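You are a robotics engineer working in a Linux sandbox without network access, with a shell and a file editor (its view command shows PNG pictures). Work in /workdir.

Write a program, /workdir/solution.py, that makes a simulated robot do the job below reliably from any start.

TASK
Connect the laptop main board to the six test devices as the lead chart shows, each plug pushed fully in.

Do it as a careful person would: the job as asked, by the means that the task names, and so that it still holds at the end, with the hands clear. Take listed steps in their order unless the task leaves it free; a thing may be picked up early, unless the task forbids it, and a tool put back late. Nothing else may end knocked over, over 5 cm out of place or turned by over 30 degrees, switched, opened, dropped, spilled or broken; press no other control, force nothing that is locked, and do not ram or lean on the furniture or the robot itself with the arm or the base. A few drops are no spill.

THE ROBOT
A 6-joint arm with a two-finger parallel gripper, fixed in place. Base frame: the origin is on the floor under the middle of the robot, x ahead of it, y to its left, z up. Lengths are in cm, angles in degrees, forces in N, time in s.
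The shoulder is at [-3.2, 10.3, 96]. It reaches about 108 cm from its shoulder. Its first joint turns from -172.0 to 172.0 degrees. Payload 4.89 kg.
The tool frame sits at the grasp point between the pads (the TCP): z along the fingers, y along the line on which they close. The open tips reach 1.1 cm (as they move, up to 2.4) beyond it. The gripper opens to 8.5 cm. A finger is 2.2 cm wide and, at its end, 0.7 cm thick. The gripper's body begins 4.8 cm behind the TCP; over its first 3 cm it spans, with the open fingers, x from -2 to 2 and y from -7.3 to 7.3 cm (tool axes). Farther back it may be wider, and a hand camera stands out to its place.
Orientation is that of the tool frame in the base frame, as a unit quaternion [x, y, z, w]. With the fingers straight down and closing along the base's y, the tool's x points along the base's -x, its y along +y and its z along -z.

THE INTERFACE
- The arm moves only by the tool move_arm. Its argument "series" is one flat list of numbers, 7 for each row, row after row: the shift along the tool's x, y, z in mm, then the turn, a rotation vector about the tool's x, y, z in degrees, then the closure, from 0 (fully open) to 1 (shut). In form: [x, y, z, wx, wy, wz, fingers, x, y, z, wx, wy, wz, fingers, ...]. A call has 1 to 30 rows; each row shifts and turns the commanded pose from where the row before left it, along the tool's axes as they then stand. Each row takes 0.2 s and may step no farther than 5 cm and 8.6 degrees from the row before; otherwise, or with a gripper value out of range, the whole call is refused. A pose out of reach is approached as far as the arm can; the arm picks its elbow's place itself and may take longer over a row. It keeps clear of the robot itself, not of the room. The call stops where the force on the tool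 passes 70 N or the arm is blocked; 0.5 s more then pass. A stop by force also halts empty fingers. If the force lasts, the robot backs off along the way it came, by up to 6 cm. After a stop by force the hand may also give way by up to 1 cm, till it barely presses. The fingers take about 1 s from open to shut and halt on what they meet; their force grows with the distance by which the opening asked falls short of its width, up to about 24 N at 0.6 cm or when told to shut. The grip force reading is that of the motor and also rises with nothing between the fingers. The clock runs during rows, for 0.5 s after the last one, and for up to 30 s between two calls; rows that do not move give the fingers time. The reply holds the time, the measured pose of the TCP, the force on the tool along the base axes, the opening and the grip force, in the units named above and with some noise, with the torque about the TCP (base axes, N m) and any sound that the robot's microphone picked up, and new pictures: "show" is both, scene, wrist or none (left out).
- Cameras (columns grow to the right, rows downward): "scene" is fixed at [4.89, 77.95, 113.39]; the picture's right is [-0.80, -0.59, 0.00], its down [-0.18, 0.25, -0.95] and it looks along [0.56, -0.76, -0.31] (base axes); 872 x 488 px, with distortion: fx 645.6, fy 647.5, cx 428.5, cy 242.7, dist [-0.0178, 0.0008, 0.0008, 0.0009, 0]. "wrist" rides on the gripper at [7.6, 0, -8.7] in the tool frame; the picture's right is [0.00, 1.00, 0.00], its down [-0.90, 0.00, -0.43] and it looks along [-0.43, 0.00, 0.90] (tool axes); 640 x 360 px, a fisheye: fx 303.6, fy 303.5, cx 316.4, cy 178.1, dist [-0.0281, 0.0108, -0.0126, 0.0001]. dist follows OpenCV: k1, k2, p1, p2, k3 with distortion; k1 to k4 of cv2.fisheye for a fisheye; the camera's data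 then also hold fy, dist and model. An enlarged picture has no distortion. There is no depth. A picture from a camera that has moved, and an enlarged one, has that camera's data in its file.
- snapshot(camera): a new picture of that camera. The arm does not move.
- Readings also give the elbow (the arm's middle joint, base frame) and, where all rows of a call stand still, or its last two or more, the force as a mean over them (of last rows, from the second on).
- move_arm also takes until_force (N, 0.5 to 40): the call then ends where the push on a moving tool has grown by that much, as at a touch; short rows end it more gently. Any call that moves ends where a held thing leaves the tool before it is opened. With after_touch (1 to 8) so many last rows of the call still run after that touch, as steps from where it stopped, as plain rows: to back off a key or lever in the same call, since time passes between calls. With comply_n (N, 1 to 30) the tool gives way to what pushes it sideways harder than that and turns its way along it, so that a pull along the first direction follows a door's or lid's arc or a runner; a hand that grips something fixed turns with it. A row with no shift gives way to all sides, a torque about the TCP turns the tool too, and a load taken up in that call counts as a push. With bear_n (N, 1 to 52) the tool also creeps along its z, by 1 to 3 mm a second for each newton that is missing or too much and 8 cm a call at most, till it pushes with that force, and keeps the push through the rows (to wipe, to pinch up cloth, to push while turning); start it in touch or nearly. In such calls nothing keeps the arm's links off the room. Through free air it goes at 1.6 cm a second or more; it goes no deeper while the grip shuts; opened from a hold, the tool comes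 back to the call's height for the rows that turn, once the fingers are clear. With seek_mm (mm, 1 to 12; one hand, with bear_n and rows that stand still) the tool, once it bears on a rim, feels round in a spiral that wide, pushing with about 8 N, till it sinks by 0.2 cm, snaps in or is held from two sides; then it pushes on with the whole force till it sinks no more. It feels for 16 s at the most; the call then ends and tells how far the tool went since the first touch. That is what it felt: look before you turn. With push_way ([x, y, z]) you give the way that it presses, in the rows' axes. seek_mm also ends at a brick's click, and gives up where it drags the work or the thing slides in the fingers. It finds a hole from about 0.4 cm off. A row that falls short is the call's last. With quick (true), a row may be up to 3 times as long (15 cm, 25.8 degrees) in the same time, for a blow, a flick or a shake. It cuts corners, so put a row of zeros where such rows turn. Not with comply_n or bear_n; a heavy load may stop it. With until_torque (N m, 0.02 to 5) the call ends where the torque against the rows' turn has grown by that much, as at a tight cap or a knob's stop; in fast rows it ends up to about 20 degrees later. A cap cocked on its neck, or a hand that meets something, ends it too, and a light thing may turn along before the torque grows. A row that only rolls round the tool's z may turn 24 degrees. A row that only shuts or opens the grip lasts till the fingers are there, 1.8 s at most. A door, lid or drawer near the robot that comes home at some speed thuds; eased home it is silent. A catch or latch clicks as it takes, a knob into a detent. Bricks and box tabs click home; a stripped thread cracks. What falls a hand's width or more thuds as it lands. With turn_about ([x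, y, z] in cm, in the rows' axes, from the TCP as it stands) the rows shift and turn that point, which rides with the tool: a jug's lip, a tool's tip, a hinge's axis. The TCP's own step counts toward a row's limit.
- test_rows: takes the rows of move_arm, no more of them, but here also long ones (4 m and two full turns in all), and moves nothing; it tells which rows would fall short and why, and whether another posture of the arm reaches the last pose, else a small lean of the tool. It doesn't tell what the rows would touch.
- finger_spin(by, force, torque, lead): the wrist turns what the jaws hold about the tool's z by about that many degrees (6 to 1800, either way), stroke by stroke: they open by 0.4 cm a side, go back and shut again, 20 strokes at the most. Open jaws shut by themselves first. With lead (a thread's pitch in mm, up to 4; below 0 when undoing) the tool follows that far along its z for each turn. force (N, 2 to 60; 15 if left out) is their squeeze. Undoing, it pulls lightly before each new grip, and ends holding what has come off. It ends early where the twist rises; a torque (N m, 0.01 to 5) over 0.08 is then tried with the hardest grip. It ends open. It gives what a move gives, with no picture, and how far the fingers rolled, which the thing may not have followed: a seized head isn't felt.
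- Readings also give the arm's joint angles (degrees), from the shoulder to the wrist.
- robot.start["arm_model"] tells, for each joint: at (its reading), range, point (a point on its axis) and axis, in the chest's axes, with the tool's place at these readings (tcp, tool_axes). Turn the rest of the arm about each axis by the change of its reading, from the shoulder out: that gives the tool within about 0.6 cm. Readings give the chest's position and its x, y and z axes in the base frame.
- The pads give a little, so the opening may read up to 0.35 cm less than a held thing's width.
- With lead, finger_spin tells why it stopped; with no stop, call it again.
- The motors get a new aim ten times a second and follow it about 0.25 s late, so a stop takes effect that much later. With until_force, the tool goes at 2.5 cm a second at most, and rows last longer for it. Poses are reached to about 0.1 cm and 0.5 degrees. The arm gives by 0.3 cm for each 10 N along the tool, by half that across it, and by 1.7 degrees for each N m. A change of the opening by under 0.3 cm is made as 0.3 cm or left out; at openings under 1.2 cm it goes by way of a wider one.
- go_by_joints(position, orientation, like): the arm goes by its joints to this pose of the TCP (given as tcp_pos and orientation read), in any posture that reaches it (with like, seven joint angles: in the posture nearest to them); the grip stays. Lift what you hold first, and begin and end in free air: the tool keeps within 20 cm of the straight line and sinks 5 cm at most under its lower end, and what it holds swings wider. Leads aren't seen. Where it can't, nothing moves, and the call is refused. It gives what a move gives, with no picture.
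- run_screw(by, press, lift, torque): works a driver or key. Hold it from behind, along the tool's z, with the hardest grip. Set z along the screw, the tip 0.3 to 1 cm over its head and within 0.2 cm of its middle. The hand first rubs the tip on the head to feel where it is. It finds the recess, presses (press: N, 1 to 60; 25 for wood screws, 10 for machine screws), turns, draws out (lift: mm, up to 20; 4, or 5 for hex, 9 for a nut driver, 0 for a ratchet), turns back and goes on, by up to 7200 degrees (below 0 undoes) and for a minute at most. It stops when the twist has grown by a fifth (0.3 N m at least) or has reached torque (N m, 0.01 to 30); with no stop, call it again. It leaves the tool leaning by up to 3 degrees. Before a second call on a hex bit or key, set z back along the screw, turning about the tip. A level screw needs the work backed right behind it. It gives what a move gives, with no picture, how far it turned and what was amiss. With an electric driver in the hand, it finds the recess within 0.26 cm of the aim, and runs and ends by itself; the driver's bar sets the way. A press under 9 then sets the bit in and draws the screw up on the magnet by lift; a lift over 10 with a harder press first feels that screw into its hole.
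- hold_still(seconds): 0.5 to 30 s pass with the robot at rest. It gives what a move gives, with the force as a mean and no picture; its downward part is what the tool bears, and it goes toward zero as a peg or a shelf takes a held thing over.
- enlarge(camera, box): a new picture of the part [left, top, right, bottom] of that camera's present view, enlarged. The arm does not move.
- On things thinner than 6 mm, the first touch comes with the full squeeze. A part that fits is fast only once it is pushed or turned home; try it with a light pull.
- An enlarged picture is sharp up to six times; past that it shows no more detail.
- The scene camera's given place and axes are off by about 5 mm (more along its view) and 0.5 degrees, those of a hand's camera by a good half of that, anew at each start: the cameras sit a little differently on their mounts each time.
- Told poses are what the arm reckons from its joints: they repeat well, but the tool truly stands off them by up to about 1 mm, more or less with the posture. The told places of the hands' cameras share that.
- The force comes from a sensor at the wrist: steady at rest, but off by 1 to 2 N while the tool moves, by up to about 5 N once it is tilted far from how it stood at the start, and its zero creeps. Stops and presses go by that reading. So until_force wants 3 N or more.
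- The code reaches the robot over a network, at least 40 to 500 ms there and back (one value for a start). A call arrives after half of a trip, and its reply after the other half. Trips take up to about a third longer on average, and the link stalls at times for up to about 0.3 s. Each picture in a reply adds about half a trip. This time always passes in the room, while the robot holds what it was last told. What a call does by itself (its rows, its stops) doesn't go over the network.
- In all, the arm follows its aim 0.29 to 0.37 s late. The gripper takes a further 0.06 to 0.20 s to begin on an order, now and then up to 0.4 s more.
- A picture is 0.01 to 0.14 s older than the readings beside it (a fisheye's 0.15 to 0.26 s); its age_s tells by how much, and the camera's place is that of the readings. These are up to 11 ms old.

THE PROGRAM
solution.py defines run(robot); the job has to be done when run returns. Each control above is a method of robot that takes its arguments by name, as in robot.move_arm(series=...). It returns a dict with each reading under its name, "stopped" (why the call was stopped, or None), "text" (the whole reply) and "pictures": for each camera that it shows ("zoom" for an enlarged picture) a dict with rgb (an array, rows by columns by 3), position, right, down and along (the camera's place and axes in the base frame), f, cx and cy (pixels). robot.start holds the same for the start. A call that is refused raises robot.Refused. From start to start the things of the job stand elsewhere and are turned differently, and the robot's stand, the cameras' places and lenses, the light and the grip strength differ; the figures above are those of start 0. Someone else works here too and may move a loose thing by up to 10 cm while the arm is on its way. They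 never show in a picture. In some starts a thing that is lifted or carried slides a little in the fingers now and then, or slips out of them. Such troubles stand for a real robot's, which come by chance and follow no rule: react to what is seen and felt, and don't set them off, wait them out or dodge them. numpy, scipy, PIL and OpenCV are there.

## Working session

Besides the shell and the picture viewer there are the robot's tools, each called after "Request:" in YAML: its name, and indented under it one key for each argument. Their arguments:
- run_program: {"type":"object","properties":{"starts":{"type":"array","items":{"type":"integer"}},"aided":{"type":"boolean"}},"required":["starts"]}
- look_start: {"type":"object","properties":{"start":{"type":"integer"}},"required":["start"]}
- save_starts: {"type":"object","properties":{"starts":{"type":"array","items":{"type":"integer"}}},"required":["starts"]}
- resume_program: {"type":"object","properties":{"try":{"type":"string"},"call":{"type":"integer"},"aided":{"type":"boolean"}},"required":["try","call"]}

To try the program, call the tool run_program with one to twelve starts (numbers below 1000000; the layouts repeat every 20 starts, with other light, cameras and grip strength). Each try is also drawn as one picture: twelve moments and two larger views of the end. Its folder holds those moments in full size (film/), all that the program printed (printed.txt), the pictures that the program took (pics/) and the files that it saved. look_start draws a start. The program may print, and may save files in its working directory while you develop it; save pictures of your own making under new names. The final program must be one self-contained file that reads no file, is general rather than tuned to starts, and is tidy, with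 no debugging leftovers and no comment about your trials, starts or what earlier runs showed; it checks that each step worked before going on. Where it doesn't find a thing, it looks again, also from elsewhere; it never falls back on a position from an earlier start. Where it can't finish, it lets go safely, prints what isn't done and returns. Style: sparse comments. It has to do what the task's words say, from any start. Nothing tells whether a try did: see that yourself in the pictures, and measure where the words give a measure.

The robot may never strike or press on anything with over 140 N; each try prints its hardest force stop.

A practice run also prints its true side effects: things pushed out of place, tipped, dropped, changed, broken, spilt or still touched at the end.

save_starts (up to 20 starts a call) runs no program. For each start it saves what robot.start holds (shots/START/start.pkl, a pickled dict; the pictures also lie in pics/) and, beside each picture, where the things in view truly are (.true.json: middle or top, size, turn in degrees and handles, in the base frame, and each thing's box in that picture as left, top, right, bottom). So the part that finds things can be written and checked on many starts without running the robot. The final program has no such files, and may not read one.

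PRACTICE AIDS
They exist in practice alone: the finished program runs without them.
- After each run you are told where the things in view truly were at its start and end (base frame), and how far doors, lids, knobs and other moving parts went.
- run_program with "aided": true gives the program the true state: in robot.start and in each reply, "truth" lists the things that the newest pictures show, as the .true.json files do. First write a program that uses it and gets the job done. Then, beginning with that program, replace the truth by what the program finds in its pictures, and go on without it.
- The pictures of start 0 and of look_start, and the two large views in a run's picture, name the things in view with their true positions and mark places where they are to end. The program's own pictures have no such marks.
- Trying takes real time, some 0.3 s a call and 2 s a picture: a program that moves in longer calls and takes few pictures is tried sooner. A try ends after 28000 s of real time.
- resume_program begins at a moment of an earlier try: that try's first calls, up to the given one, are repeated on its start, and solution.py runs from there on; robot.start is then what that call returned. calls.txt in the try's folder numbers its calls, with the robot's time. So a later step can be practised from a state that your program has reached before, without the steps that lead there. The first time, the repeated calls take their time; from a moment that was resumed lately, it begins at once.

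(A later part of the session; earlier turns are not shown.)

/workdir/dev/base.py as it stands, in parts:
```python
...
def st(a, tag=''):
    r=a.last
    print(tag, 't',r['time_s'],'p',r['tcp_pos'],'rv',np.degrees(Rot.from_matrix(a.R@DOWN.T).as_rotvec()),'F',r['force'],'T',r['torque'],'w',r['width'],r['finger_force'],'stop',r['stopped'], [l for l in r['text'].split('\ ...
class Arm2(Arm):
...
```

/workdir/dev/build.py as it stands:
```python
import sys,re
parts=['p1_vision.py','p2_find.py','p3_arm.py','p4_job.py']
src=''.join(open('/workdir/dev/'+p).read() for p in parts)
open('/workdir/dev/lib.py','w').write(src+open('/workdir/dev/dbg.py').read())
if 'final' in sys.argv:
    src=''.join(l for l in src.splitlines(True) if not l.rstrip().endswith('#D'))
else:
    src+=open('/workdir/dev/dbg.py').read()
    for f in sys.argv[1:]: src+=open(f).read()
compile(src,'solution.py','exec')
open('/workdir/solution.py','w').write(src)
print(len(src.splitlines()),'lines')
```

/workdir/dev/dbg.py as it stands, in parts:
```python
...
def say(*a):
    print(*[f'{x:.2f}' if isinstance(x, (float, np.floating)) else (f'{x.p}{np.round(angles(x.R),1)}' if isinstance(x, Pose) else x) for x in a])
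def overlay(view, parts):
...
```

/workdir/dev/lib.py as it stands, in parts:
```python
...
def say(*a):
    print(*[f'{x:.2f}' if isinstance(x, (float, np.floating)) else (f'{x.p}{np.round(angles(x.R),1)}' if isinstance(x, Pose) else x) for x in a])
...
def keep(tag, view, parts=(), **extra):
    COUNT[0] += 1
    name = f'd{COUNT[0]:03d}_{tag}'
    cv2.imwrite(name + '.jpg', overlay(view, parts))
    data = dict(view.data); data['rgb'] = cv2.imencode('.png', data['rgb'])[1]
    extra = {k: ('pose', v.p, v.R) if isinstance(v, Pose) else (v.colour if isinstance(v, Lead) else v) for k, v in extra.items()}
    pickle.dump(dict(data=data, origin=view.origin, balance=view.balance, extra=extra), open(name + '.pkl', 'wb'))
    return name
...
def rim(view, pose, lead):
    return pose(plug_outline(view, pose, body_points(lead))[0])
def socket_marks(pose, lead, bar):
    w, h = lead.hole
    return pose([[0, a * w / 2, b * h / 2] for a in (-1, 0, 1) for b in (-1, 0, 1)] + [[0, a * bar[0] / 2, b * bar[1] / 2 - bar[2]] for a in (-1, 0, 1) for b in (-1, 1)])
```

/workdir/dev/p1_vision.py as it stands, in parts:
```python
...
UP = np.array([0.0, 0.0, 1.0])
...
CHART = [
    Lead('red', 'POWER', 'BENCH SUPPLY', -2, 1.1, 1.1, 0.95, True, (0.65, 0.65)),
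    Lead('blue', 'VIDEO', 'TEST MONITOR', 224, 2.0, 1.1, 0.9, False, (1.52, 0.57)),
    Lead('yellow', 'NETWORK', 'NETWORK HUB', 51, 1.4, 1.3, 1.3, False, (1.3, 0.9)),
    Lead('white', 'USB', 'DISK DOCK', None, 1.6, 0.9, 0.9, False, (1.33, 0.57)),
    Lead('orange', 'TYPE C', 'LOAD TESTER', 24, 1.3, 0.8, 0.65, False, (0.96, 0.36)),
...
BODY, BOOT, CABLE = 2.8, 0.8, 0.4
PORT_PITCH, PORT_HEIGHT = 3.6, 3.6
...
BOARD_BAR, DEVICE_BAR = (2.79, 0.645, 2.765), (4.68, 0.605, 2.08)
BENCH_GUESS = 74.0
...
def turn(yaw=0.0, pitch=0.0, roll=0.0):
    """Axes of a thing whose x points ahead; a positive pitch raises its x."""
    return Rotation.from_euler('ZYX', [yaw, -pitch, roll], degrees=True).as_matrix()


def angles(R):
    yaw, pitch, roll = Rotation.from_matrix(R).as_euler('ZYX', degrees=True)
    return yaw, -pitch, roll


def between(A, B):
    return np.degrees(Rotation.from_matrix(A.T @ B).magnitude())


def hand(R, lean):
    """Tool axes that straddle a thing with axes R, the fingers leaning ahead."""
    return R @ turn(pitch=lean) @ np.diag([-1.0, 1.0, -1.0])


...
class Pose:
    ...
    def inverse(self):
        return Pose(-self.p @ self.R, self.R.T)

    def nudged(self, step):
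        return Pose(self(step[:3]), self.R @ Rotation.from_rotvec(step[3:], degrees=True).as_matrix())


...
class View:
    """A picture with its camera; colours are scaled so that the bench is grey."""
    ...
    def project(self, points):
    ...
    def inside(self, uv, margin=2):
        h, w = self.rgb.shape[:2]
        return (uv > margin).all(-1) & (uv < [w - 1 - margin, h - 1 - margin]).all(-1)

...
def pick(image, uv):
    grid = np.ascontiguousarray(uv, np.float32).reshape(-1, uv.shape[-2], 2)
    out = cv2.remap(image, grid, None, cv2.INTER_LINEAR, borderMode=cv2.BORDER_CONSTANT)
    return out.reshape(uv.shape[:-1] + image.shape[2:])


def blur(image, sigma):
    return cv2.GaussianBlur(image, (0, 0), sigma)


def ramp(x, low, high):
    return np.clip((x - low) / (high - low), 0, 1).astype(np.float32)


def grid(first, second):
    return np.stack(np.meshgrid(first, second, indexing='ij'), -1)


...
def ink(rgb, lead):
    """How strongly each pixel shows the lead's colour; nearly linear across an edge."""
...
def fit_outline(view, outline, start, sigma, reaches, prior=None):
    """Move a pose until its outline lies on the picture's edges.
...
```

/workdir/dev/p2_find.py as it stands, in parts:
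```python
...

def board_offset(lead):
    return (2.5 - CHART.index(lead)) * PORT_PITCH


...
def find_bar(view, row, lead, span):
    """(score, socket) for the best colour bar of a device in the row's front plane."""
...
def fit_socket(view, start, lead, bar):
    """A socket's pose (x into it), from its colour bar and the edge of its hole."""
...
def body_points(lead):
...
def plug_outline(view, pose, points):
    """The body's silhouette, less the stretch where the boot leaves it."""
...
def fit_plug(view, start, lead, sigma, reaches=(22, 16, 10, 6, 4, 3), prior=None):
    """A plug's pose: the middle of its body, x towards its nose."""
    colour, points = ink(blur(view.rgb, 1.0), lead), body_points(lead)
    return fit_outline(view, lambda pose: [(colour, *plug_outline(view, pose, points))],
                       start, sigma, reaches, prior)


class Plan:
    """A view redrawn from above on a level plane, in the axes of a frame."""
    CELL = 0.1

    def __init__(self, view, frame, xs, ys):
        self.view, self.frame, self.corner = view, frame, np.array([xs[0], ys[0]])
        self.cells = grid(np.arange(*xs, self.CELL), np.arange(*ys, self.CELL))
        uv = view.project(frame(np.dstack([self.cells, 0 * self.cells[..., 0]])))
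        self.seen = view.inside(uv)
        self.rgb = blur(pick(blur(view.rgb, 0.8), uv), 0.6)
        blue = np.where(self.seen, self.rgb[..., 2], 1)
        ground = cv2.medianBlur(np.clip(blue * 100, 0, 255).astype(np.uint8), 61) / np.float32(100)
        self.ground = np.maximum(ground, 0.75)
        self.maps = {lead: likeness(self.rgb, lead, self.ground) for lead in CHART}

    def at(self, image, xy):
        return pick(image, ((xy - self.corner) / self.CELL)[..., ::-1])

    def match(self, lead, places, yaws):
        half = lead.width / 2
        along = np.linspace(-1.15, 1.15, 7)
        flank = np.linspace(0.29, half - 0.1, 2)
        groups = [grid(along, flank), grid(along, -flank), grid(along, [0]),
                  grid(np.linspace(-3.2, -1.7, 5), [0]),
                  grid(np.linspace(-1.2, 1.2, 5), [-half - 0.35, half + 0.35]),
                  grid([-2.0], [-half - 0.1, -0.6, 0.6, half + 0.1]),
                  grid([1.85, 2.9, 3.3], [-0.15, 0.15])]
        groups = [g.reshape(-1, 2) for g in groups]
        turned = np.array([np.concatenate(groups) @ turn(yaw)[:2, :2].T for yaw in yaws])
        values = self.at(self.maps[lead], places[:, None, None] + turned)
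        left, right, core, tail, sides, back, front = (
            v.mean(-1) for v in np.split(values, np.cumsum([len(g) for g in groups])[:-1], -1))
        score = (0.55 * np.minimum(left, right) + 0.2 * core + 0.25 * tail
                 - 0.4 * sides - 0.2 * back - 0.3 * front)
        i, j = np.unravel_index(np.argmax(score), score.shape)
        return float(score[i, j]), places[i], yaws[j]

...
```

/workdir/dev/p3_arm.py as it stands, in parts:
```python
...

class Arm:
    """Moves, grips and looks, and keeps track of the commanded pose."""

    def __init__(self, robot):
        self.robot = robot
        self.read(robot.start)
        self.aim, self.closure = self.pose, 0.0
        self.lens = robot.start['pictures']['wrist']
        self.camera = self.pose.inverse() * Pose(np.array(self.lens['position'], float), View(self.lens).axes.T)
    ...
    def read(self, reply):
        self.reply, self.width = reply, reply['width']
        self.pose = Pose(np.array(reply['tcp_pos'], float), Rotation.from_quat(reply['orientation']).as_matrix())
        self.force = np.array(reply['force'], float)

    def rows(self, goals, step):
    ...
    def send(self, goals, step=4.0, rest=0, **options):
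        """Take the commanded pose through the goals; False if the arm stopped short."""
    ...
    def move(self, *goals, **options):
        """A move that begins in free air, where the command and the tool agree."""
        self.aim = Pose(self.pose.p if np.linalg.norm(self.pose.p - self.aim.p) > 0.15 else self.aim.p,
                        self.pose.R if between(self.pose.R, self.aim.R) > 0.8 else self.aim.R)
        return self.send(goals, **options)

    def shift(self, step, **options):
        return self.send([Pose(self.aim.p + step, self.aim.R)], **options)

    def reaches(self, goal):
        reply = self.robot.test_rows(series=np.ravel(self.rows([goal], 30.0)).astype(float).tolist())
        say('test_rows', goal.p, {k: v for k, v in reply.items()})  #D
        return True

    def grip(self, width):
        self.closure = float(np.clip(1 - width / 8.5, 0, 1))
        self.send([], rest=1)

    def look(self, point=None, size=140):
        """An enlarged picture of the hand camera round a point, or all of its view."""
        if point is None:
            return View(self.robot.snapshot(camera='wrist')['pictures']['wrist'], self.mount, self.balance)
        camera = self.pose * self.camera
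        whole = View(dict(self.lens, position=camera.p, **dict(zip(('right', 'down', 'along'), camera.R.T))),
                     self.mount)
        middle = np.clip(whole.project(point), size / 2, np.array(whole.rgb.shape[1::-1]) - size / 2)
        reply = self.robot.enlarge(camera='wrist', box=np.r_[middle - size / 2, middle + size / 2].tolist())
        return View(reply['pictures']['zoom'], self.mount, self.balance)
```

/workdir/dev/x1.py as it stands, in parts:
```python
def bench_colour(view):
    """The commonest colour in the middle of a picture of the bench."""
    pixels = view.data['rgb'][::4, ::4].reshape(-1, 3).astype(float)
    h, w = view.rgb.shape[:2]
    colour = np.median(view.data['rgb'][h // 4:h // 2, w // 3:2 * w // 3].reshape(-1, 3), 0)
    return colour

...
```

View /workdir/v/a.png

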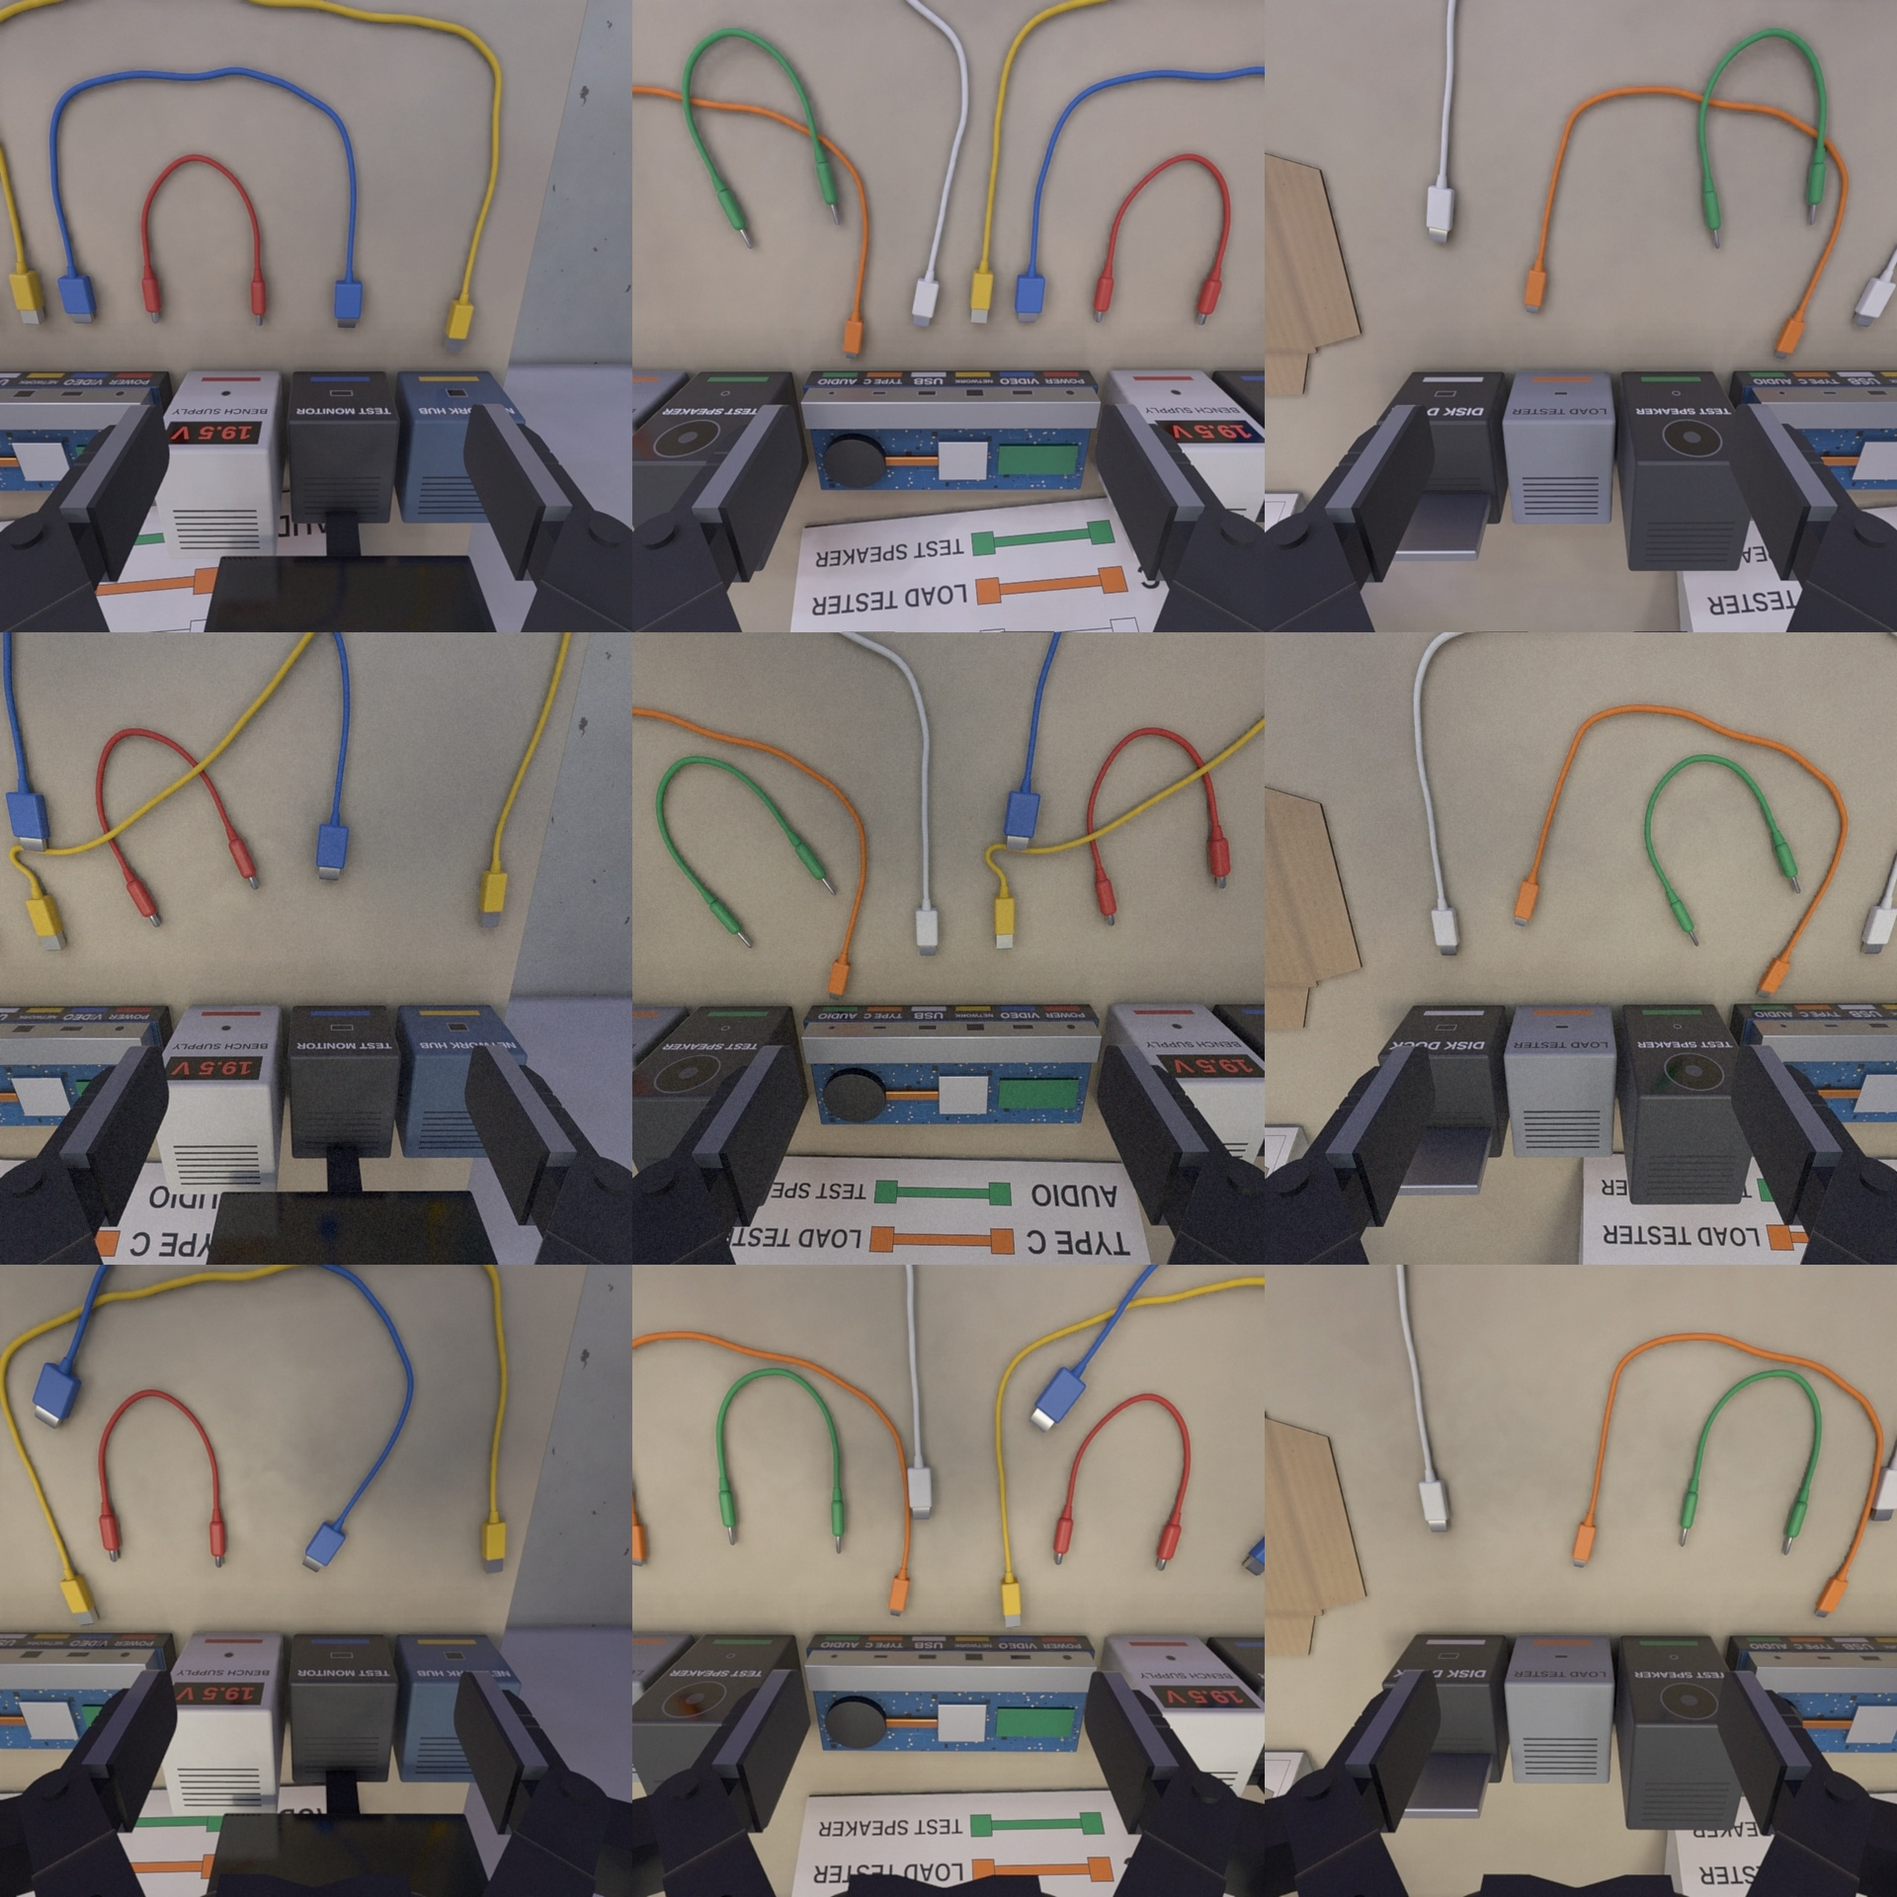

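```bash
cd /workdir; python3 - <<'E'
import pickle
for i in range(20):
    d=pickle.load(open(f'shots/{i}/start.pkl','rb')); print(i,d['tcp_pos'],d['orientation'],d['chest position'],d['joint angles'])
p='dev/p3_arm.py'; s=open(p).read()
a=s.index('    def reaches'); b=s.index('    def grip')
s=s[:a]+'''    def reaches(self, goal):
        series = np.ravel(self.rows([goal], 30.0)).astype(float).tolist()
        return 'would fall short' not in self.robot.test_rows(series=series)['text']

    def home_in(self, goal):
        """Bring the measured pose onto the goal."""
        self.move(goal, step=1.0)
        for _ in range(5):
            error = goal.p - self.pose.p
            if np.all(np.abs(error) < [0.1, 0.04, 0.04]):
                break
            self.shift(0.7 * error)

    def relax(self, rest_force):
        """Take the strain out of the arm while it holds something fixed."""
        for _ in range(5):
            load = self.force - rest_force
            if np.linalg.norm(load) < 2.5:
                break
            self.shift(0.8 * load / STIFFNESS, rest=2)

'''+s[b:]
s=s.replace("self.force = np.array(reply['force'], float)","self.force = np.array(reply.get('mean force', reply['force']), float)")
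s=s.replace("class Arm:","STIFFNESS = np.array([30.0, 60.0, 35.0])\n\n\nclass Arm:")
open(p,'w').write(s)

p='dev/p2_find.py'; s=open(p).read()
s=s.replace('''class Plan:''','''def fit_held(view, tool, held, lead, sigma, reaches):
    """A plug's pose in the tool frame, from the edges that the pads leave free."""
    colour, points = ink(blur(view.rgb, 1.0), lead), body_points(lead)

    def outline(pose):
        local, normals = plug_outline(view, pose, points)
        free = (np.abs(normals[:, 0]) < 0.45) | (tool.local(pose(local))[:, 0] > 1.2)
        return [(colour, local[free], normals[free])]

    pose, share = fit_outline(view, outline, tool * held, sigma, reaches)
    return tool.inverse() * pose, share


class Plan:''')
s=s.replace('''    def __init__(self, view, frame, xs, ys):
        self.view, self.frame, self.corner = view, frame, np.array([xs[0], ys[0]])''','''    def __init__(self, view, frame, xs, ys):
        self.frame, self.corner = frame, np.array([xs[0], ys[0]])''')
s=s.replace('''    def match(self, lead, places, yaws):''','''    def clutter(self, plug, xs, ys):
        """Share of a patch of bench, in the plug's axes, that is taken by leads."""
        patch = grid(np.linspace(*xs, 14), np.linspace(*ys, 6))
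        xy = self.frame.local(plug(np.dstack([patch, 0 * patch[..., 0]])))[..., :2]
        return float(np.max([self.at(image, xy) for image in self.maps.values()], 0).mean())

    def match(self, lead, places, yaws):''')
s=s.replace("def board_offset(lead):",'''def bench_colour(view, points):
    uv = view.project(points)
    return np.median(pick(view.data['rgb'], uv)[view.inside(uv)], 0)


def board_offset(lead):''')
open(p,'w').write(s)
E
cat > dev/p4_job.py <<'E'


# ---------------------------------------------------------------- the job

LEAN, TIP, PAD = 20, 2.4, 0.7
ZONES = (0, 25, -25)
# Where to aim (sideways, up) after a push that found no hole.
SEARCH = [(0, 0), (0, 0), (0, 0.2), (0, -0.2), (0.17, 0), (-0.17, 0), (0, 0.4), (0, -0.4)]


class GiveUp(Exception):
    pass


@dataclass
class Socket:
    lead: Lead
    name: str
    pose: Pose
    done: bool = False
    tries: int = 0

    def seat(self, gap=0.0):
        """Pose of a plug in line with the socket, that far short of home."""
        return Pose(self.pose([-BODY / 2 - gap, 0, 0]), self.pose.R)

    def gap(self, plug):
        return -self.seat().local(plug.p)[0]


class Job:
    def __init__(self, robot):
        self.arm, self.board, self.sockets = Arm(robot), None, []

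    def over(self, x, y, z, lean):
        return Pose(self.board([x, y, z]), hand(self.board.R, lean))

    def level(self, height):
        return Pose(self.board([0, 0, height]), self.board.R)

    # ------------------------------------------------------------ finding the rig

    def find_board(self):
        arm = self.arm
        for place in ([50, 14, 103], [42, 0, 106], [42, 28, 106], [58, 14, 103]):
            arm.move(Pose(np.array(place, float), hand(turn(), 25)), rest=2)
            view = arm.look(arm.pose([0, 0, 14]), 260)
            ahead = grid(np.arange(62, 70, 0.5), np.arange(-15, 15, 0.5) + place[1])
            rough = bench_colour(view, np.dstack([ahead, 0 * ahead[..., 0] + BENCH_GUESS]))
            score, self.board = find_board(View(view.data, balance=rough), BENCH_GUESS)
            say('board', score, self.board, rough)  #D
            if score > 0.35:
                front = grid(np.arange(-16, -2, 0.5), np.arange(-12, 12, 0.5))
                arm.balance = bench_colour(view, self.board(np.dstack([front, 0 * front[..., 0]])))
                return
        raise GiveUp('the main board was not found')

    def find_mount(self):
        arm, best = self.arm, 0
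        for x, y in ((-16, 0), (-19, 20), (-19, -20)):
            arm.move(self.over(x, y, 9, 0), rest=2)
            view = View(arm.look(arm.pose.p, 310).data, balance=arm.balance)
            mount, share = find_mount(view, arm.pose, arm.width)
            say('mount', mount, share, arm.balance, keep('mount', view, tool=arm.pose, width=arm.width))  #D
            if share > best:
                arm.mount, best = mount, share
            if best > 0.65:
                break

    def measure_socket(self, lead, guess, bar):
        for back, up in ((5.5, 4.5), (4.5, 7), (8, 4)):
            self.arm.move(Pose(guess([-back, 0, up]), hand(guess.R, LEAN)), rest=2)
            view = self.arm.look(guess([0, 0, -1.2]), 130)
            pose, share = fit_socket(view, guess, lead, bar)
            say('socket', lead.colour, pose, share, keep('socket', view, [socket_marks(pose, lead, bar)], start=guess, lead=lead, bar=bar))  #D
            if share > 0.8:
                return pose
        return None

    def find_sockets(self):
        for lead in CHART:
            guess = Pose(self.board([0, board_offset(lead), PORT_HEIGHT]), self.board.R)
            pose = self.measure_socket(lead, guess, BOARD_BAR)
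            if pose:
                self.sockets.append(Socket(lead, lead.port, pose))
        if len(self.sockets) < 2:
            raise GiveUp('the ports of the main board were not found')
        middles = [s.pose([0, -board_offset(s.lead), -PORT_HEIGHT]) for s in self.sockets]
        dx, dy, _ = self.sockets[0].pose.p - self.sockets[-1].pose.p
        self.board = Pose(np.median(middles, 0), turn(np.degrees(np.arctan2(-dx, dy))))
        missing = list(CHART)
        for back, up in ((19, 16), (14, 11), (24, 14)):
            bars = []
            for side in (1, -1):
                self.arm.move(self.over(-back, 25 * side, up, 25), rest=2)
                view = self.arm.look(self.board([0, 26 * side, 2]), 300)
                bars += [(*find_bar(view, self.board, lead, sorted((11 * side, 45 * side))), lead) for lead in missing]
            chosen = {}
            for score, guess, lead in sorted(bars, key=lambda bar: -bar[0]):
                taken = [*chosen.values(), *(s.pose for s in self.sockets)]
                if score > 0.05 and lead not in chosen and all(np.linalg.norm(guess.p - t.p) > 4 for t in taken):
                    chosen[lead] = guess
            for lead, guess in sorted(chosen.items(), key=lambda item: item[1].p[1]):
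                pose = self.measure_socket(lead, guess, DEVICE_BAR)
                if pose:
                    self.sockets.append(Socket(lead, lead.device, pose))
                    missing.remove(lead)
            if not missing:
                break
        say('board', self.board)  #D

    # ------------------------------------------------------------ choosing a plug

    def survey(self, x, y):
        """(cost, socket, plug) for the loose plugs round that place, the easiest first."""
        self.arm.move(self.over(x, y, 22, 0), rest=2)
        view = self.arm.look(self.board([x, y, 0]), 340)
        plan = Plan(view, self.level(0.55), (x - 18, min(x + 16, -0.1)), (y - 21, y + 21))
        offers = []
        for lead in CHART:
            free = [s for s in self.sockets if s.lead is lead and not s.done]
            plugs = [f for f in plan.plugs(lead) if f[0] > 0.6][:len(free)] if free else []
            if len(plugs) == 2:
                pairs = zip(sorted(free, key=lambda s: s.pose.p[1]), sorted(plugs, key=lambda f: f[1].p[1]))
            else:
                pairs = [(min(free, key=lambda s: np.linalg.norm(s.pose.p - f[1].p)), f) for f in plugs]
            offers += [(score, socket, plug) for socket, (score, plug) in pairs]
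        ranked = []
        for score, socket, plug in offers:
            half = socket.lead.width / 2
            cramped = sum(plan.clutter(plug, (-1.6, 1.2), (k * (half + 0.35), k * (half + 1.3))) for k in (-1, 1))
            others = [socket.pose.local(p.p) for _, s, p in offers if s is not socket]
            buried = sum(ramp(abs(b), 2.8, 1.6) * ramp(a, -17, -9) * (1 + ramp(a, -7, -4)) for a, b, _ in others)
            aside = ramp(abs(self.board.local(socket.pose.p)[1] - y), 12, 16)
            cost = 4 * cramped + 3 * max(0.85 - score, 0) + 0.6 * buried + 0.5 * aside + socket.tries
            ranked.append((float(cost), socket, plug))
            say('  offer', socket.name, plug, 'score', score, 'cramped', cramped, 'buried', float(buried), 'cost', cost)  #D
        say(keep('plan', view, [rim(view, p, s.lead) for _, s, p in offers], board=self.board, x=x, y=y))  #D
        return sorted(ranked, key=lambda offer: offer[0])

    # ------------------------------------------------------------ picking it up

    def grasp_pose(self, lead, plug, along=0.0, aside=0.0):
        yaw, pitch, _ = angles(plug.R)
        R = hand(turn(yaw, pitch), LEAN)
        tip = plug([along - 0.1, aside, 0]) + (0.48 - lead.height / 2) * UP
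        tip[2] = max(tip[2], self.board.p[2] + 0.1 + 1.1 * np.sin(np.radians(LEAN + pitch)))
        return Pose(tip - TIP * R[:, 2], R)

    def inspect(self, lead, plug):
        """A close look from just above the plug: its exact pose and what lies round it."""
        arm = self.arm
        arm.closure = 1 - (lead.width + 1.0) / 8.5
        arm.move(self.grasp_pose(lead, plug).nudged([0, 0, -5.3, 0, 0, 0]), rest=2)
        view = arm.look(plug.p, 150)
        x, y, _ = self.board.local(plug.p)
        plan = Plan(view, self.level(lead.height / 2), (x - 6, min(x + 6, 0.4)), (y - 6, y + 6))
        found = [f for f in plan.plugs(lead) if np.linalg.norm(f[1].p - plug.p) < 3]
        if not found:
            say('inspect: nothing', keep('look', view, lead=lead, plug=plug, board=self.board))  #D
            return None, plan
        free, share = fit_plug(view, found[0][1], lead, [0.6, 0.6, 0.4, 0.1 if lead.round else 6, 8, 10])
        flat = Pose(np.r_[free.p[:2], plan.frame.p[2]], turn(angles(free.R)[0]))
        pose = free
        if free.p[2] - flat.p[2] < 0.17 and between(free.R, flat.R) < 5:
            pose, share = fit_plug(view, free, lead, [0.6, 0.6, 0.004, 0.05, 0.05, 10], (10, 6, 4, 3), flat)
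        say('inspect', found[0][0], found[0][1], 'free', free, 'pose', pose, share, keep('look', view, [rim(view, pose, lead)], lead=lead, plug=plug, board=self.board))  #D
        return (pose if share > 0.5 else None), plan

    def finger_room(self, lead, plug, plan):
        """Shift along the plug and room on its two sides for the least fouled grasp."""
        def fouling(along, room, side):
            edge = lead.width / 2
            return plan.clutter(plug, (along - 1.5, along + 1.1), (side * (edge + 0.2), side * (edge + room + PAD)))

        choices = [(fouling(along, left, 1) + fouling(along, right, -1)
                    + 0.05 * (abs(along) + 1 - left - right), along, left, right)
                   for along in (0, -0.4) for left in (0.5, 0.25) for right in (0.5, 0.25)]
        say('  room', min(choices))  #D
        return min(choices)[1:]

    def pick_up(self, lead, plug):
        """Grip the plug where it lies; returns its pose in the tool frame, or None."""
        arm = self.arm
        plug, plan = self.inspect(lead, plug)
        if plug is None:
            return None
        along, left, right = self.finger_room(lead, plug, plan)
        tool = self.grasp_pose(lead, plug, along, (left - right) / 2)
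        above = tool.nudged([0, 0, -5.3, 0, 0, 0])
        if abs(left + right - 1) > 0.1:
            arm.grip(lead.width + left + right)
        arm.move(tool.nudged([0, 0, -4.0, 0, 0, 0]), tool.nudged([0, 0, -1.6, 0, 0, 0]), step=1.5, rest=2)
        arm.shift(tool.p - arm.pose.p, step=0.4, rest=2, until_force=9)
        say('  down', arm.pose.p - tool.p, arm.force, arm.width)  #D
        if arm.pose.p[2] - tool.p[2] < 0.35:
            arm.grip(0)
            say('  grip', arm.width, arm.reply['finger_force'], arm.force)  #D
            if abs(arm.width - lead.width) < 0.13:
                x, _, z = arm.pose.local(plug.p)
                tilt = np.degrees(np.arcsin(arm.pose.R[:, 2] @ plug.R[:, 0]))
                held = Pose(np.array([x, 0, z]), hand(turn(), tilt).T)
                view = arm.look(plug.p, 110)  #D
                seen, share = fit_held(view, arm.pose, held, lead, [0.5, 0.2, 0.5, 0.3, 8, 0.3], (16, 10, 6, 4, 3))  #D
                say('  at grip', held.inverse() * seen, share, keep('grip', view, [rim(view, arm.pose * seen, lead)], lead=lead, tool=arm.pose, held=held))  #D
                return held
            arm.grip(lead.width + left + right)
        arm.move(above, step=1.5)
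        return None

    def carry(self, socket, held):
        """Lift the plug over the other leads and bring it in front of the socket."""
        arm, lead = self.arm, socket.lead
        plug = arm.pose * held
        x, y, z = self.board.local(plug.p)
        overhead = any(s.done and abs(s.pose.local(plug.p)[1]) < 3.5 for s in self.sockets)
        x = min(x, -BODY / 2 - lead.nose - (4.0 if overhead else 1.0))
        front = socket.seat(lead.nose + 0.8)
        path = [Pose(self.board([x, y, z + 1.0]), plug.R), Pose(self.board([x, y, PORT_HEIGHT + 1.8]), plug.R),
                Pose(front.p + 1.8 * UP, front.R), front]
        return arm.move(*(pose * held.inverse() for pose in path), step=1.2, rest=2)

    # ------------------------------------------------------------ plugging it in

    def push(self, socket, held, limit):
        """Push straight ahead in short steps; True if the socket snapped shut."""
        arm, way = self.arm, socket.pose.R[:, 0]
        rest_force, snapped, load = arm.force, False, np.zeros(3)
        for _ in range(24):
            give = 0.4 * (load - (load @ way) * way) / STIFFNESS
            arm.shift(way * np.clip((limit + load @ way) / 50, 0.12, 0.3) + give, rest=2)
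            load, gap = arm.force - rest_force, socket.gap(arm.pose * held)
            snapped = snapped or 'snap' in arm.reply['text']
            say('    push', socket.pose.local((arm.pose * held).p)[1:], gap, load, snapped, arm.width)  #D
            entered = gap < socket.lead.nose - 0.3
            if -load @ way > (16 if snapped else limit + 8 * entered) or gap < -0.35 or arm.reply['stopped']:
                break
        arm.relax(rest_force)
        say('    relaxed', arm.force - rest_force, socket.gap(arm.pose * held), arm.aim.p - arm.pose.p)  #D
        return snapped

    def insert(self, socket, held):
        arm, lead = self.arm, socket.lead
        for dy, dz in SEARCH:
            if abs(arm.width - lead.width) > 0.2:
                say('lost', arm.width)  #D
                return False
            view = arm.look(arm.pose(held.p), 110)
            seen, share = fit_held(view, arm.pose, held, lead, [0.5, 0.2, 0.5, 0.3, 8, 0.3], (30, 16, 10, 6, 4, 3))
            say('  in hand', held.inverse() * seen, share, keep('hand', view, [rim(view, arm.pose * seen, lead)], lead=lead, tool=arm.pose, held=held, socket=socket.pose))  #D
            aim = socket.seat(lead.nose + 0.25).nudged([0, dy, dz, 0, 0, 0])
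            arm.home_in(aim * held.inverse())
            arm.send([], rest=3)
            if self.push(socket, held, 20):
                return True
            arm.send([socket.seat(lead.nose + 0.8) * held.inverse()], step=0.4, rest=2)
        return False

    def put_down(self, lead, held):
        arm = self.arm
        if arm.width > 0.3:
            plug = arm.pose * held
            x, y, _ = self.board.local(plug.p)
            low = Pose(self.board([min(x, -8), y, lead.height / 2 + 0.15]), plug.R)
            arm.move(Pose(np.r_[low.p[:2], plug.p[2]], plug.R) * held.inverse(), step=1.2)
            arm.move(low * held.inverse(), step=0.8, until_force=6)
        self.let_go(lead)

    def let_go(self, lead):
        self.arm.grip(lead.width + 1.0)
        self.arm.move(self.arm.pose.nudged([0, 0, -4.0, 0, 0, 0]), step=1.2)

    def check(self, socket):
        """How far the socket's plug stands short of home, or None if none is seen in it."""
        arm, lead = self.arm, socket.lead
        arm.move(Pose(socket.pose([-4.0, 0, 6.3]), hand(socket.pose.R, LEAN)), rest=2)
        view = arm.look(socket.seat().p, 120)
        sigma = [0.8, 0.1, 0.02, 0.5, 0.5, 0.5]
        fits = [fit_plug(view, socket.seat(gap), lead, sigma, (16, 10, 6, 4, 3)) for gap in (0, 0.35, 0.7)]
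        pose, share = max(fits, key=lambda fit: fit[1])
        say('check', socket.name, socket.gap(pose), socket.seat().inverse() * pose, share, keep('check', view, [rim(view, pose, lead)], lead=lead, socket=socket.pose))  #D
        return socket.gap(pose) if share > 0.5 else None

    def connect(self, socket, plug):
        say('=====', socket.name, socket.lead.colour, 't', self.arm.reply['time_s'])  #D
        socket.tries += 1
        held = self.pick_up(socket.lead, plug)
        if held is None:
            return
        if self.carry(socket, held) and self.insert(socket, held):
            self.let_go(socket.lead)
            gap = self.check(socket)
            socket.done = gap is not None and gap < 0.15
        else:
            self.put_down(socket.lead, held)

    def work(self):
        self.find_board()
        self.find_mount()
        self.find_sockets()
        for patience in (1, 2, 3):
            for y in ZONES:
                while any(not s.done and abs(self.board.local(s.pose.p)[1] - y) < 20 for s in self.sockets):
                    offers = [o for o in self.survey(-13, y) if o[1].tries < patience]
                    if not offers:
                        break
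                    self.connect(*offers[0][1:])
        self.arm.move(self.over(-15, 0, 22, 0))


def run(robot):
    job = Job(robot)
    try:
        job.work()
    except GiveUp as reason:
        print('Stopped:', reason)
    done = {s.name for s in job.sockets if s.done}
    missing = [name for lead in CHART for name in (lead.port, lead.device) if name not in done]
    print('\n' * 700 + 'tries', [s.tries for s in job.sockets])  #D
    print('Not connected: ' + ', '.join(missing) if missing else 'All twelve plugs are in.')
E
python3 dev/build.py
```

```text
0 [35.23, 44.02, 108.56] [0.0, 1.0, 0.0, 0.0] [0.01, -0.01, 96.0] [41.7, 3.1, 0.0, 95.2, 98.4, 90.0, 41.7]
1 [57.97, 20.15, 100.0] [0.0, 1.0, 0.0, 0.0] [0.0, 0.0, 96.0] [7.3, 10.0, 0.0, 100.4, 110.4, 90.0, 7.3]
2 [41.12, 29.12, 110.2] [0.0, 1.0, 0.0, 0.001] [0.02, 0.0, 96.02] [22.6, -7.4, 0.0, 102.9, 95.6, 90.0, 22.6]
3 [62.78, -11.7, 104.35] [0.0, 1.0, 0.0, 0.0] [-0.01, 0.0, 96.0] [-25.0, 11.3, 0.0, 92.2, 103.4, 90.0, -25.0]
4 [36.94, 46.88, 104.63] [0.0, 1.0, 0.0, 0.0] [0.0, -0.0, 96.02] [42.8, 8.7, 0.0, 94.8, 103.5, 90.0, 42.7]
5 [53.95, 20.05, 108.91] [0.0, 1.0, 0.0, 0.0] [0.01, -0.01, 95.99] [7.7, 1.9, 0.0, 96.0, 97.9, 90.0, 7.7]
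6 [52.78, 31.91, 109.81] [0.0, 1.0, 0.0, 0.001] [0.0, 0.0, 96.0] [20.6, 8.1, 0.0, 87.9, 96.1, 90.0, 20.7]
7 [54.71, 32.93, 101.51] [-0.001, 1.0, 0.0, 0.002] [-0.01, -0.0, 96.0] [20.9, 13.3, 0.0, 94.1, 107.5, 90.1, 20.8]
8 [46.08, -11.22, 102.05] [0.001, 1.0, 0.0, 0.001] [-0.01, -0.01, 96.0] [-34.4, -11.0, 0.0, 118.0, 107.1, 90.0, -34.3]
9 [60.38, -4.11, 100.11] [0.0, 1.0, 0.0, 0.0] [0.01, 0.0, 96.0] [-18.6, 8.3, 0.0, 102.1, 110.5, 90.0, -18.6]
10 [61.09, -12.11, 110.06] [0.0, 1.0, 0.0, 0.0] [-0.01, 0.01, 95.99] [-26.1, 7.8, 0.0, 87.8, 95.6, 90.0, -26.1]
11 [46.81, 24.93, 105.25] [0.0, 1.0, 0.0, 0.0] [-0.02, 0.01, 95.99] [15.2, -3.1, 0.0, 106.3, 103.3, 90.0, 15.1]
12 [28.64, 34.27, 104.39] [0.001, 1.0, 0.0, -0.001] [0.01, 0.01, 96.01] [37.5, -12.7, 0.0, 115.8, 103.0, 89.9, 37.6]
13 [46.57, -16.47, 108.95] [0.0, 1.0, -0.001, 0.0] [0.0, -0.01, 95.99] [-39.9, -9.8, 0.0, 106.8, 97.0, 90.0, -39.9]
14 [43.12, -16.45, 104.17] [-0.001, 1.0, 0.0, 0.0] [-0.0, 0.0, 96.0] [-43.2, -13.4, 0.0, 116.6, 103.2, 90.0, -43.2]
15 [45.58, 26.15, 107.37] [0.0, 1.0, 0.0, 0.0] [-0.01, 0.01, 95.99] [17.1, -4.2, 0.0, 104.2, 100.0, 90.0, 17.1]
16 [54.89, 11.44, 100.78] [0.0, 1.0, 0.0, 0.0] [-0.01, 0.01, 95.99] [-2.3, 2.1, 0.0, 108.0, 110.1, 90.0, -2.3]
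17 [30.7, 30.6, 99.54] [0.001, 1.0, 0.0, 0.0] [-0.01, 0.0, 95.99] [31.2, -13.3, 0.0, 123.6, 110.3, 90.0, 31.3]
18 [28.09, 35.76, 102.75] [-0.001, 1.0, 0.0, -0.001] [0.0, 0.01, 96.02] [39.7, -10.6, 0.0, 116.6, 105.9, 90.0, 39.6]
19 [57.7, 18.29, 103.75] [0.0, 1.0, 0.0, 0.0] [-0.0, 0.01, 95.99] [5.4, 7.2, 0.0, 97.9, 105.1, 90.0, 5.4]
903 lines
```

Request:
run_program:
  starts: [0]

```text
start 0: the program crashed; ended at 44 s after 37 calls; force stops 0; side effects: none; picture: runs/010_start0/film.png
truly, at the start (base frame, cm): red test lead middle [56.0, 22.9, 74.3]; red plug middle [62.2, 18.6, 74.5], turned -92.0 degrees; red plug middle [62.5, 26.6, 74.5], turned -92.0 degrees; blue test lead middle [52.1, 23.5, 74.2]; blue plug middle [62.2, 13.1, 74.5], turned -91.0 degrees; blue plug middle [62.6, 33.4, 74.5], turned -91.0 degrees; yellow test lead middle [49.2, 26.8, 74.2]; yellow plug middle [62.1, 9.5, 74.6], turned -94.0 degrees; yellow plug middle [64.5, 42.0, 74.6], turned -94.0 degrees; white test lead middle [45.6, -7.9, 74.2]; white plug middle [62.6, 5.3, 74.4], turned -102.0 degrees; white plug middle [56.0, -26.7, 74.4], turned -102.0 degrees; orange test lead middle [53.6, -8.4, 74.2]; orange plug middle [65.6, -0.5, 74.4], turned -101.0 degrees; orange plug middle [61.6, -20.4, 74.4], turned -101.0 degrees; green test lead middle [49.1, -5.8, 74.6]
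truly, at the end (base frame, cm): red test lead middle [56.0, 22.9, 74.3]; red plug middle [62.2, 18.6, 74.5], turned -92.0 degrees; red plug middle [62.5, 26.6, 74.5], turned -92.0 degrees; blue test lead middle [52.1, 23.5, 74.2]; blue plug middle [62.2, 13.1, 74.5], turned -91.0 degrees; blue plug middle [62.6, 33.4, 74.5], turned -91.0 degrees; yellow test lead middle [49.2, 26.8, 74.2]; yellow plug middle [62.1, 9.5, 74.6], turned -94.0 degrees; yellow plug middle [64.5, 42.0, 74.6], turned -94.0 degrees; white test lead middle [45.6, -7.9, 74.2]; white plug middle [62.6, 5.3, 74.4], turned -102.0 degrees; white plug middle [56.0, -26.7, 74.4], turned -102.0 degrees; orange test lead middle [53.6, -8.4, 74.2]; orange plug middle [65.6, -0.5, 74.4], turned -101.0 degrees; orange plug middle [61.6, -20.4, 74.4], turned -101.0 degrees; green test lead middle [49.1, -5.8, 74.6]
ocket
socket blue [69.06 12.55 77.58][ 0.   0.  -0.2] 1.00 d003_socket
socket yellow [69.04  8.99 77.55][-0.   0.  -0.2] 1.00 d004_socket
socket white [69.05  5.37 77.57][ 0.   0.  -0.2] 1.00 d005_socket
socket orange [69.05  1.76 77.56][ 0.   0.  -0.2] 1.00 d006_socket
socket green [69.03 -1.85 77.6 ][ 0.1  0.  -0.1] 0.97 d007_socket
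socket white [ 69.   -27.23  77.6 ][ 0.1  0.  -0.1] 1.00 d008_socket
socket orange [ 69.07 -18.51  77.57][ 0.   0.  -0.2] 1.00 d009_socket
socket green [69.   -9.85 77.6 ][ 0.1  0.  -0.1] 1.00 d010_socket
socket red [69.07 24.16 77.57][ 0.   0.  -0.2] 1.00 d011_socket
socket blue [69.02 32.88 77.6 ][ 0.1  0.  -0.1] 1.00 d012_socket
socket yellow [69.07 41.55 77.59][ 0.   0.  -0.2] 1.00 d013_socket
board [69.04  7.15 73.98][ 0. -0.  0.]
  offer POWER [62.19 18.6  74.53][ 0. -0.  0.] score 0.99 cramped 0.00 buried 0.00 cost 0.00
  offer BENCH SUPPLY [62.29 26.5  74.53][ 0. -0.  0.] score 1.00 cramped 0.00 buried 0.00 cost 0.50
  offer VIDEO [62.44 13.05 74.53][ 0. -0.  0.] score 0.97 cramped 0.00 buried 0.00 cost 0.00
  offer NETWORK [62.04  9.45 74.53][-4. -0.  0.] score 1.00 cramped 0.00 buried 0.00 cost 0.00
  offer USB [62.79  5.15 74.53][-10.  -0.   0.] score 0.96 cramped 0.00 buried 0.00 cost 0.00
  offer TYPE C [65.64 -0.5  74.53][-10.  -0.   0.] score 0.99 cramped 0.00 buried 0.00 cost 0.00
  offer TEST SPEAKER [55.85 -8.05 74.53][16. -0.  0.] score 0.99 cramped 0.00 buried 0.00 cost 0.50
  offer AUDIO [54.34 -1.2  74.53][ 8. -0.  0.] score 0.97 cramped 0.12 buried 2.00 cost 1.68
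d014_plan
===== POWER red t 39.30
inspect 0.98 [62.34 18.6  74.53][-2. -0.  0.] free [62.25 18.62 74.49][-1.5 -0.  -0. ] pose [62.21 18.62 74.53][-1.6 -0.  -0. ] 0.92 d015_look
  room (0.0, 0, 0.5, 0.5)
Traceback (most recent call last):
  File "solution.py", line 865, in run
    job.work()
    ~~~~~~~~^^
  File "solution.py", line 858, in work
    self.connect(*offers[0][1:])
    ~~~~~~~~~~~~^^^^^^^^^^^^^^^^
  File "solution.py", line 838, in connect
    held = self.pick_up(socket.lead, plug)
  File "solution.py", line 745, in pick_up
    arm.shift(tool.p - arm.pose.p, step=0.4, rest=2, until_force=9)
    ~~~~~~~~~^^^^^^^^^^^^^^^^^^^^^^^^^^^^^^^^^^^^^^^^^^^^^^^^^^^^^^
TypeError: Arm.shift() got multiple values for argument 'step'
```

```bash
cd /workdir; sed -i 's/def shift(self, step, \*\*options):/def shift(self, by, **options):/; s/Pose(self.aim.p + step, self.aim.R)/Pose(self.aim.p + by, self.aim.R)/' dev/p3_arm.py
python3 - <<'E'
p='dev/dbg.py'; s=open(p).read()
s=s.replace("else x) for x in a])","else x) for x in a], **({'file': open('log.txt', 'a')} if __file__.endswith('solution.py') else {}))")
open(p,'w').write(s)
p='dev/p4_job.py'; s=open(p).read()
s=s.replace("print('\\n' * 700 + 'tries',","print('tries',")
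open(p,'w').write(s)
E
python3 dev/build.py
```

```text
903 lines
```

Request:
run_program:
  starts: [0]

```text
start 0: the program ran to its end; ended at 990 s after 772 calls; force stops 0; side effects: none; picture: runs/011_start0/film.png
truly, at the start (base frame, cm): red test lead middle [56.0, 22.9, 74.3]; red plug middle [62.2, 18.6, 74.5], turned -92.0 degrees; red plug middle [62.5, 26.6, 74.5], turned -92.0 degrees; blue test lead middle [52.1, 23.5, 74.2]; blue plug middle [62.2, 13.1, 74.5], turned -91.0 degrees; blue plug middle [62.6, 33.4, 74.5], turned -91.0 degrees; yellow test lead middle [49.2, 26.8, 74.2]; yellow plug middle [62.1, 9.5, 74.6], turned -94.0 degrees; yellow plug middle [64.5, 42.0, 74.6], turned -94.0 degrees; white test lead middle [45.6, -7.9, 74.2]; white plug middle [62.6, 5.3, 74.4], turned -102.0 degrees; white plug middle [56.0, -26.7, 74.4], turned -102.0 degrees; orange test lead middle [53.6, -8.4, 74.2]; orange plug middle [65.6, -0.5, 74.4], turned -101.0 degrees; orange plug middle [61.6, -20.4, 74.4], turned -101.0 degrees; green test lead middle [49.1, -5.8, 74.6]
truly, at the end (base frame, cm): red test lead middle [61.4, 20.1, 76.9]; red plug middle [67.7, 16.2, 77.6], turned -90.0 degrees; red plug middle [67.7, 24.2, 77.5], turned -90.0 degrees; blue test lead middle [55.2, 22.5, 75.0]; blue plug middle [67.7, 12.6, 77.6], turned -90.0 degrees; blue plug middle [62.6, 33.4, 74.5], turned -91.0 degrees; yellow test lead middle [52.1, 26.3, 74.7]; yellow plug middle [67.9, 9.0, 77.6], turned -90.0 degrees; yellow plug middle [64.5, 42.0, 74.6], turned -94.0 degrees; white test lead middle [47.9, -8.6, 74.7]; white plug middle [67.7, 5.4, 77.6], turned -90.0 degrees; white plug middle [56.0, -26.7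, 74.4], turned -102.0 degrees; orange test lead middle [62.8, -7.5, 78.2]; orange plug middle [67.5, 1.6, 77.6], turned -86.0 degrees; orange plug middle [67.5, -18.5, 77.6], turned -90.0 degrees; green test lead middle [61.3, -6.0, 77.3]
tries [1, 1, 1, 1, 1, 3, 3, 1, 1, 3, 3, 3]
Not connected: TEST MONITOR, NETWORK HUB, DISK DOCK, AUDIO
```

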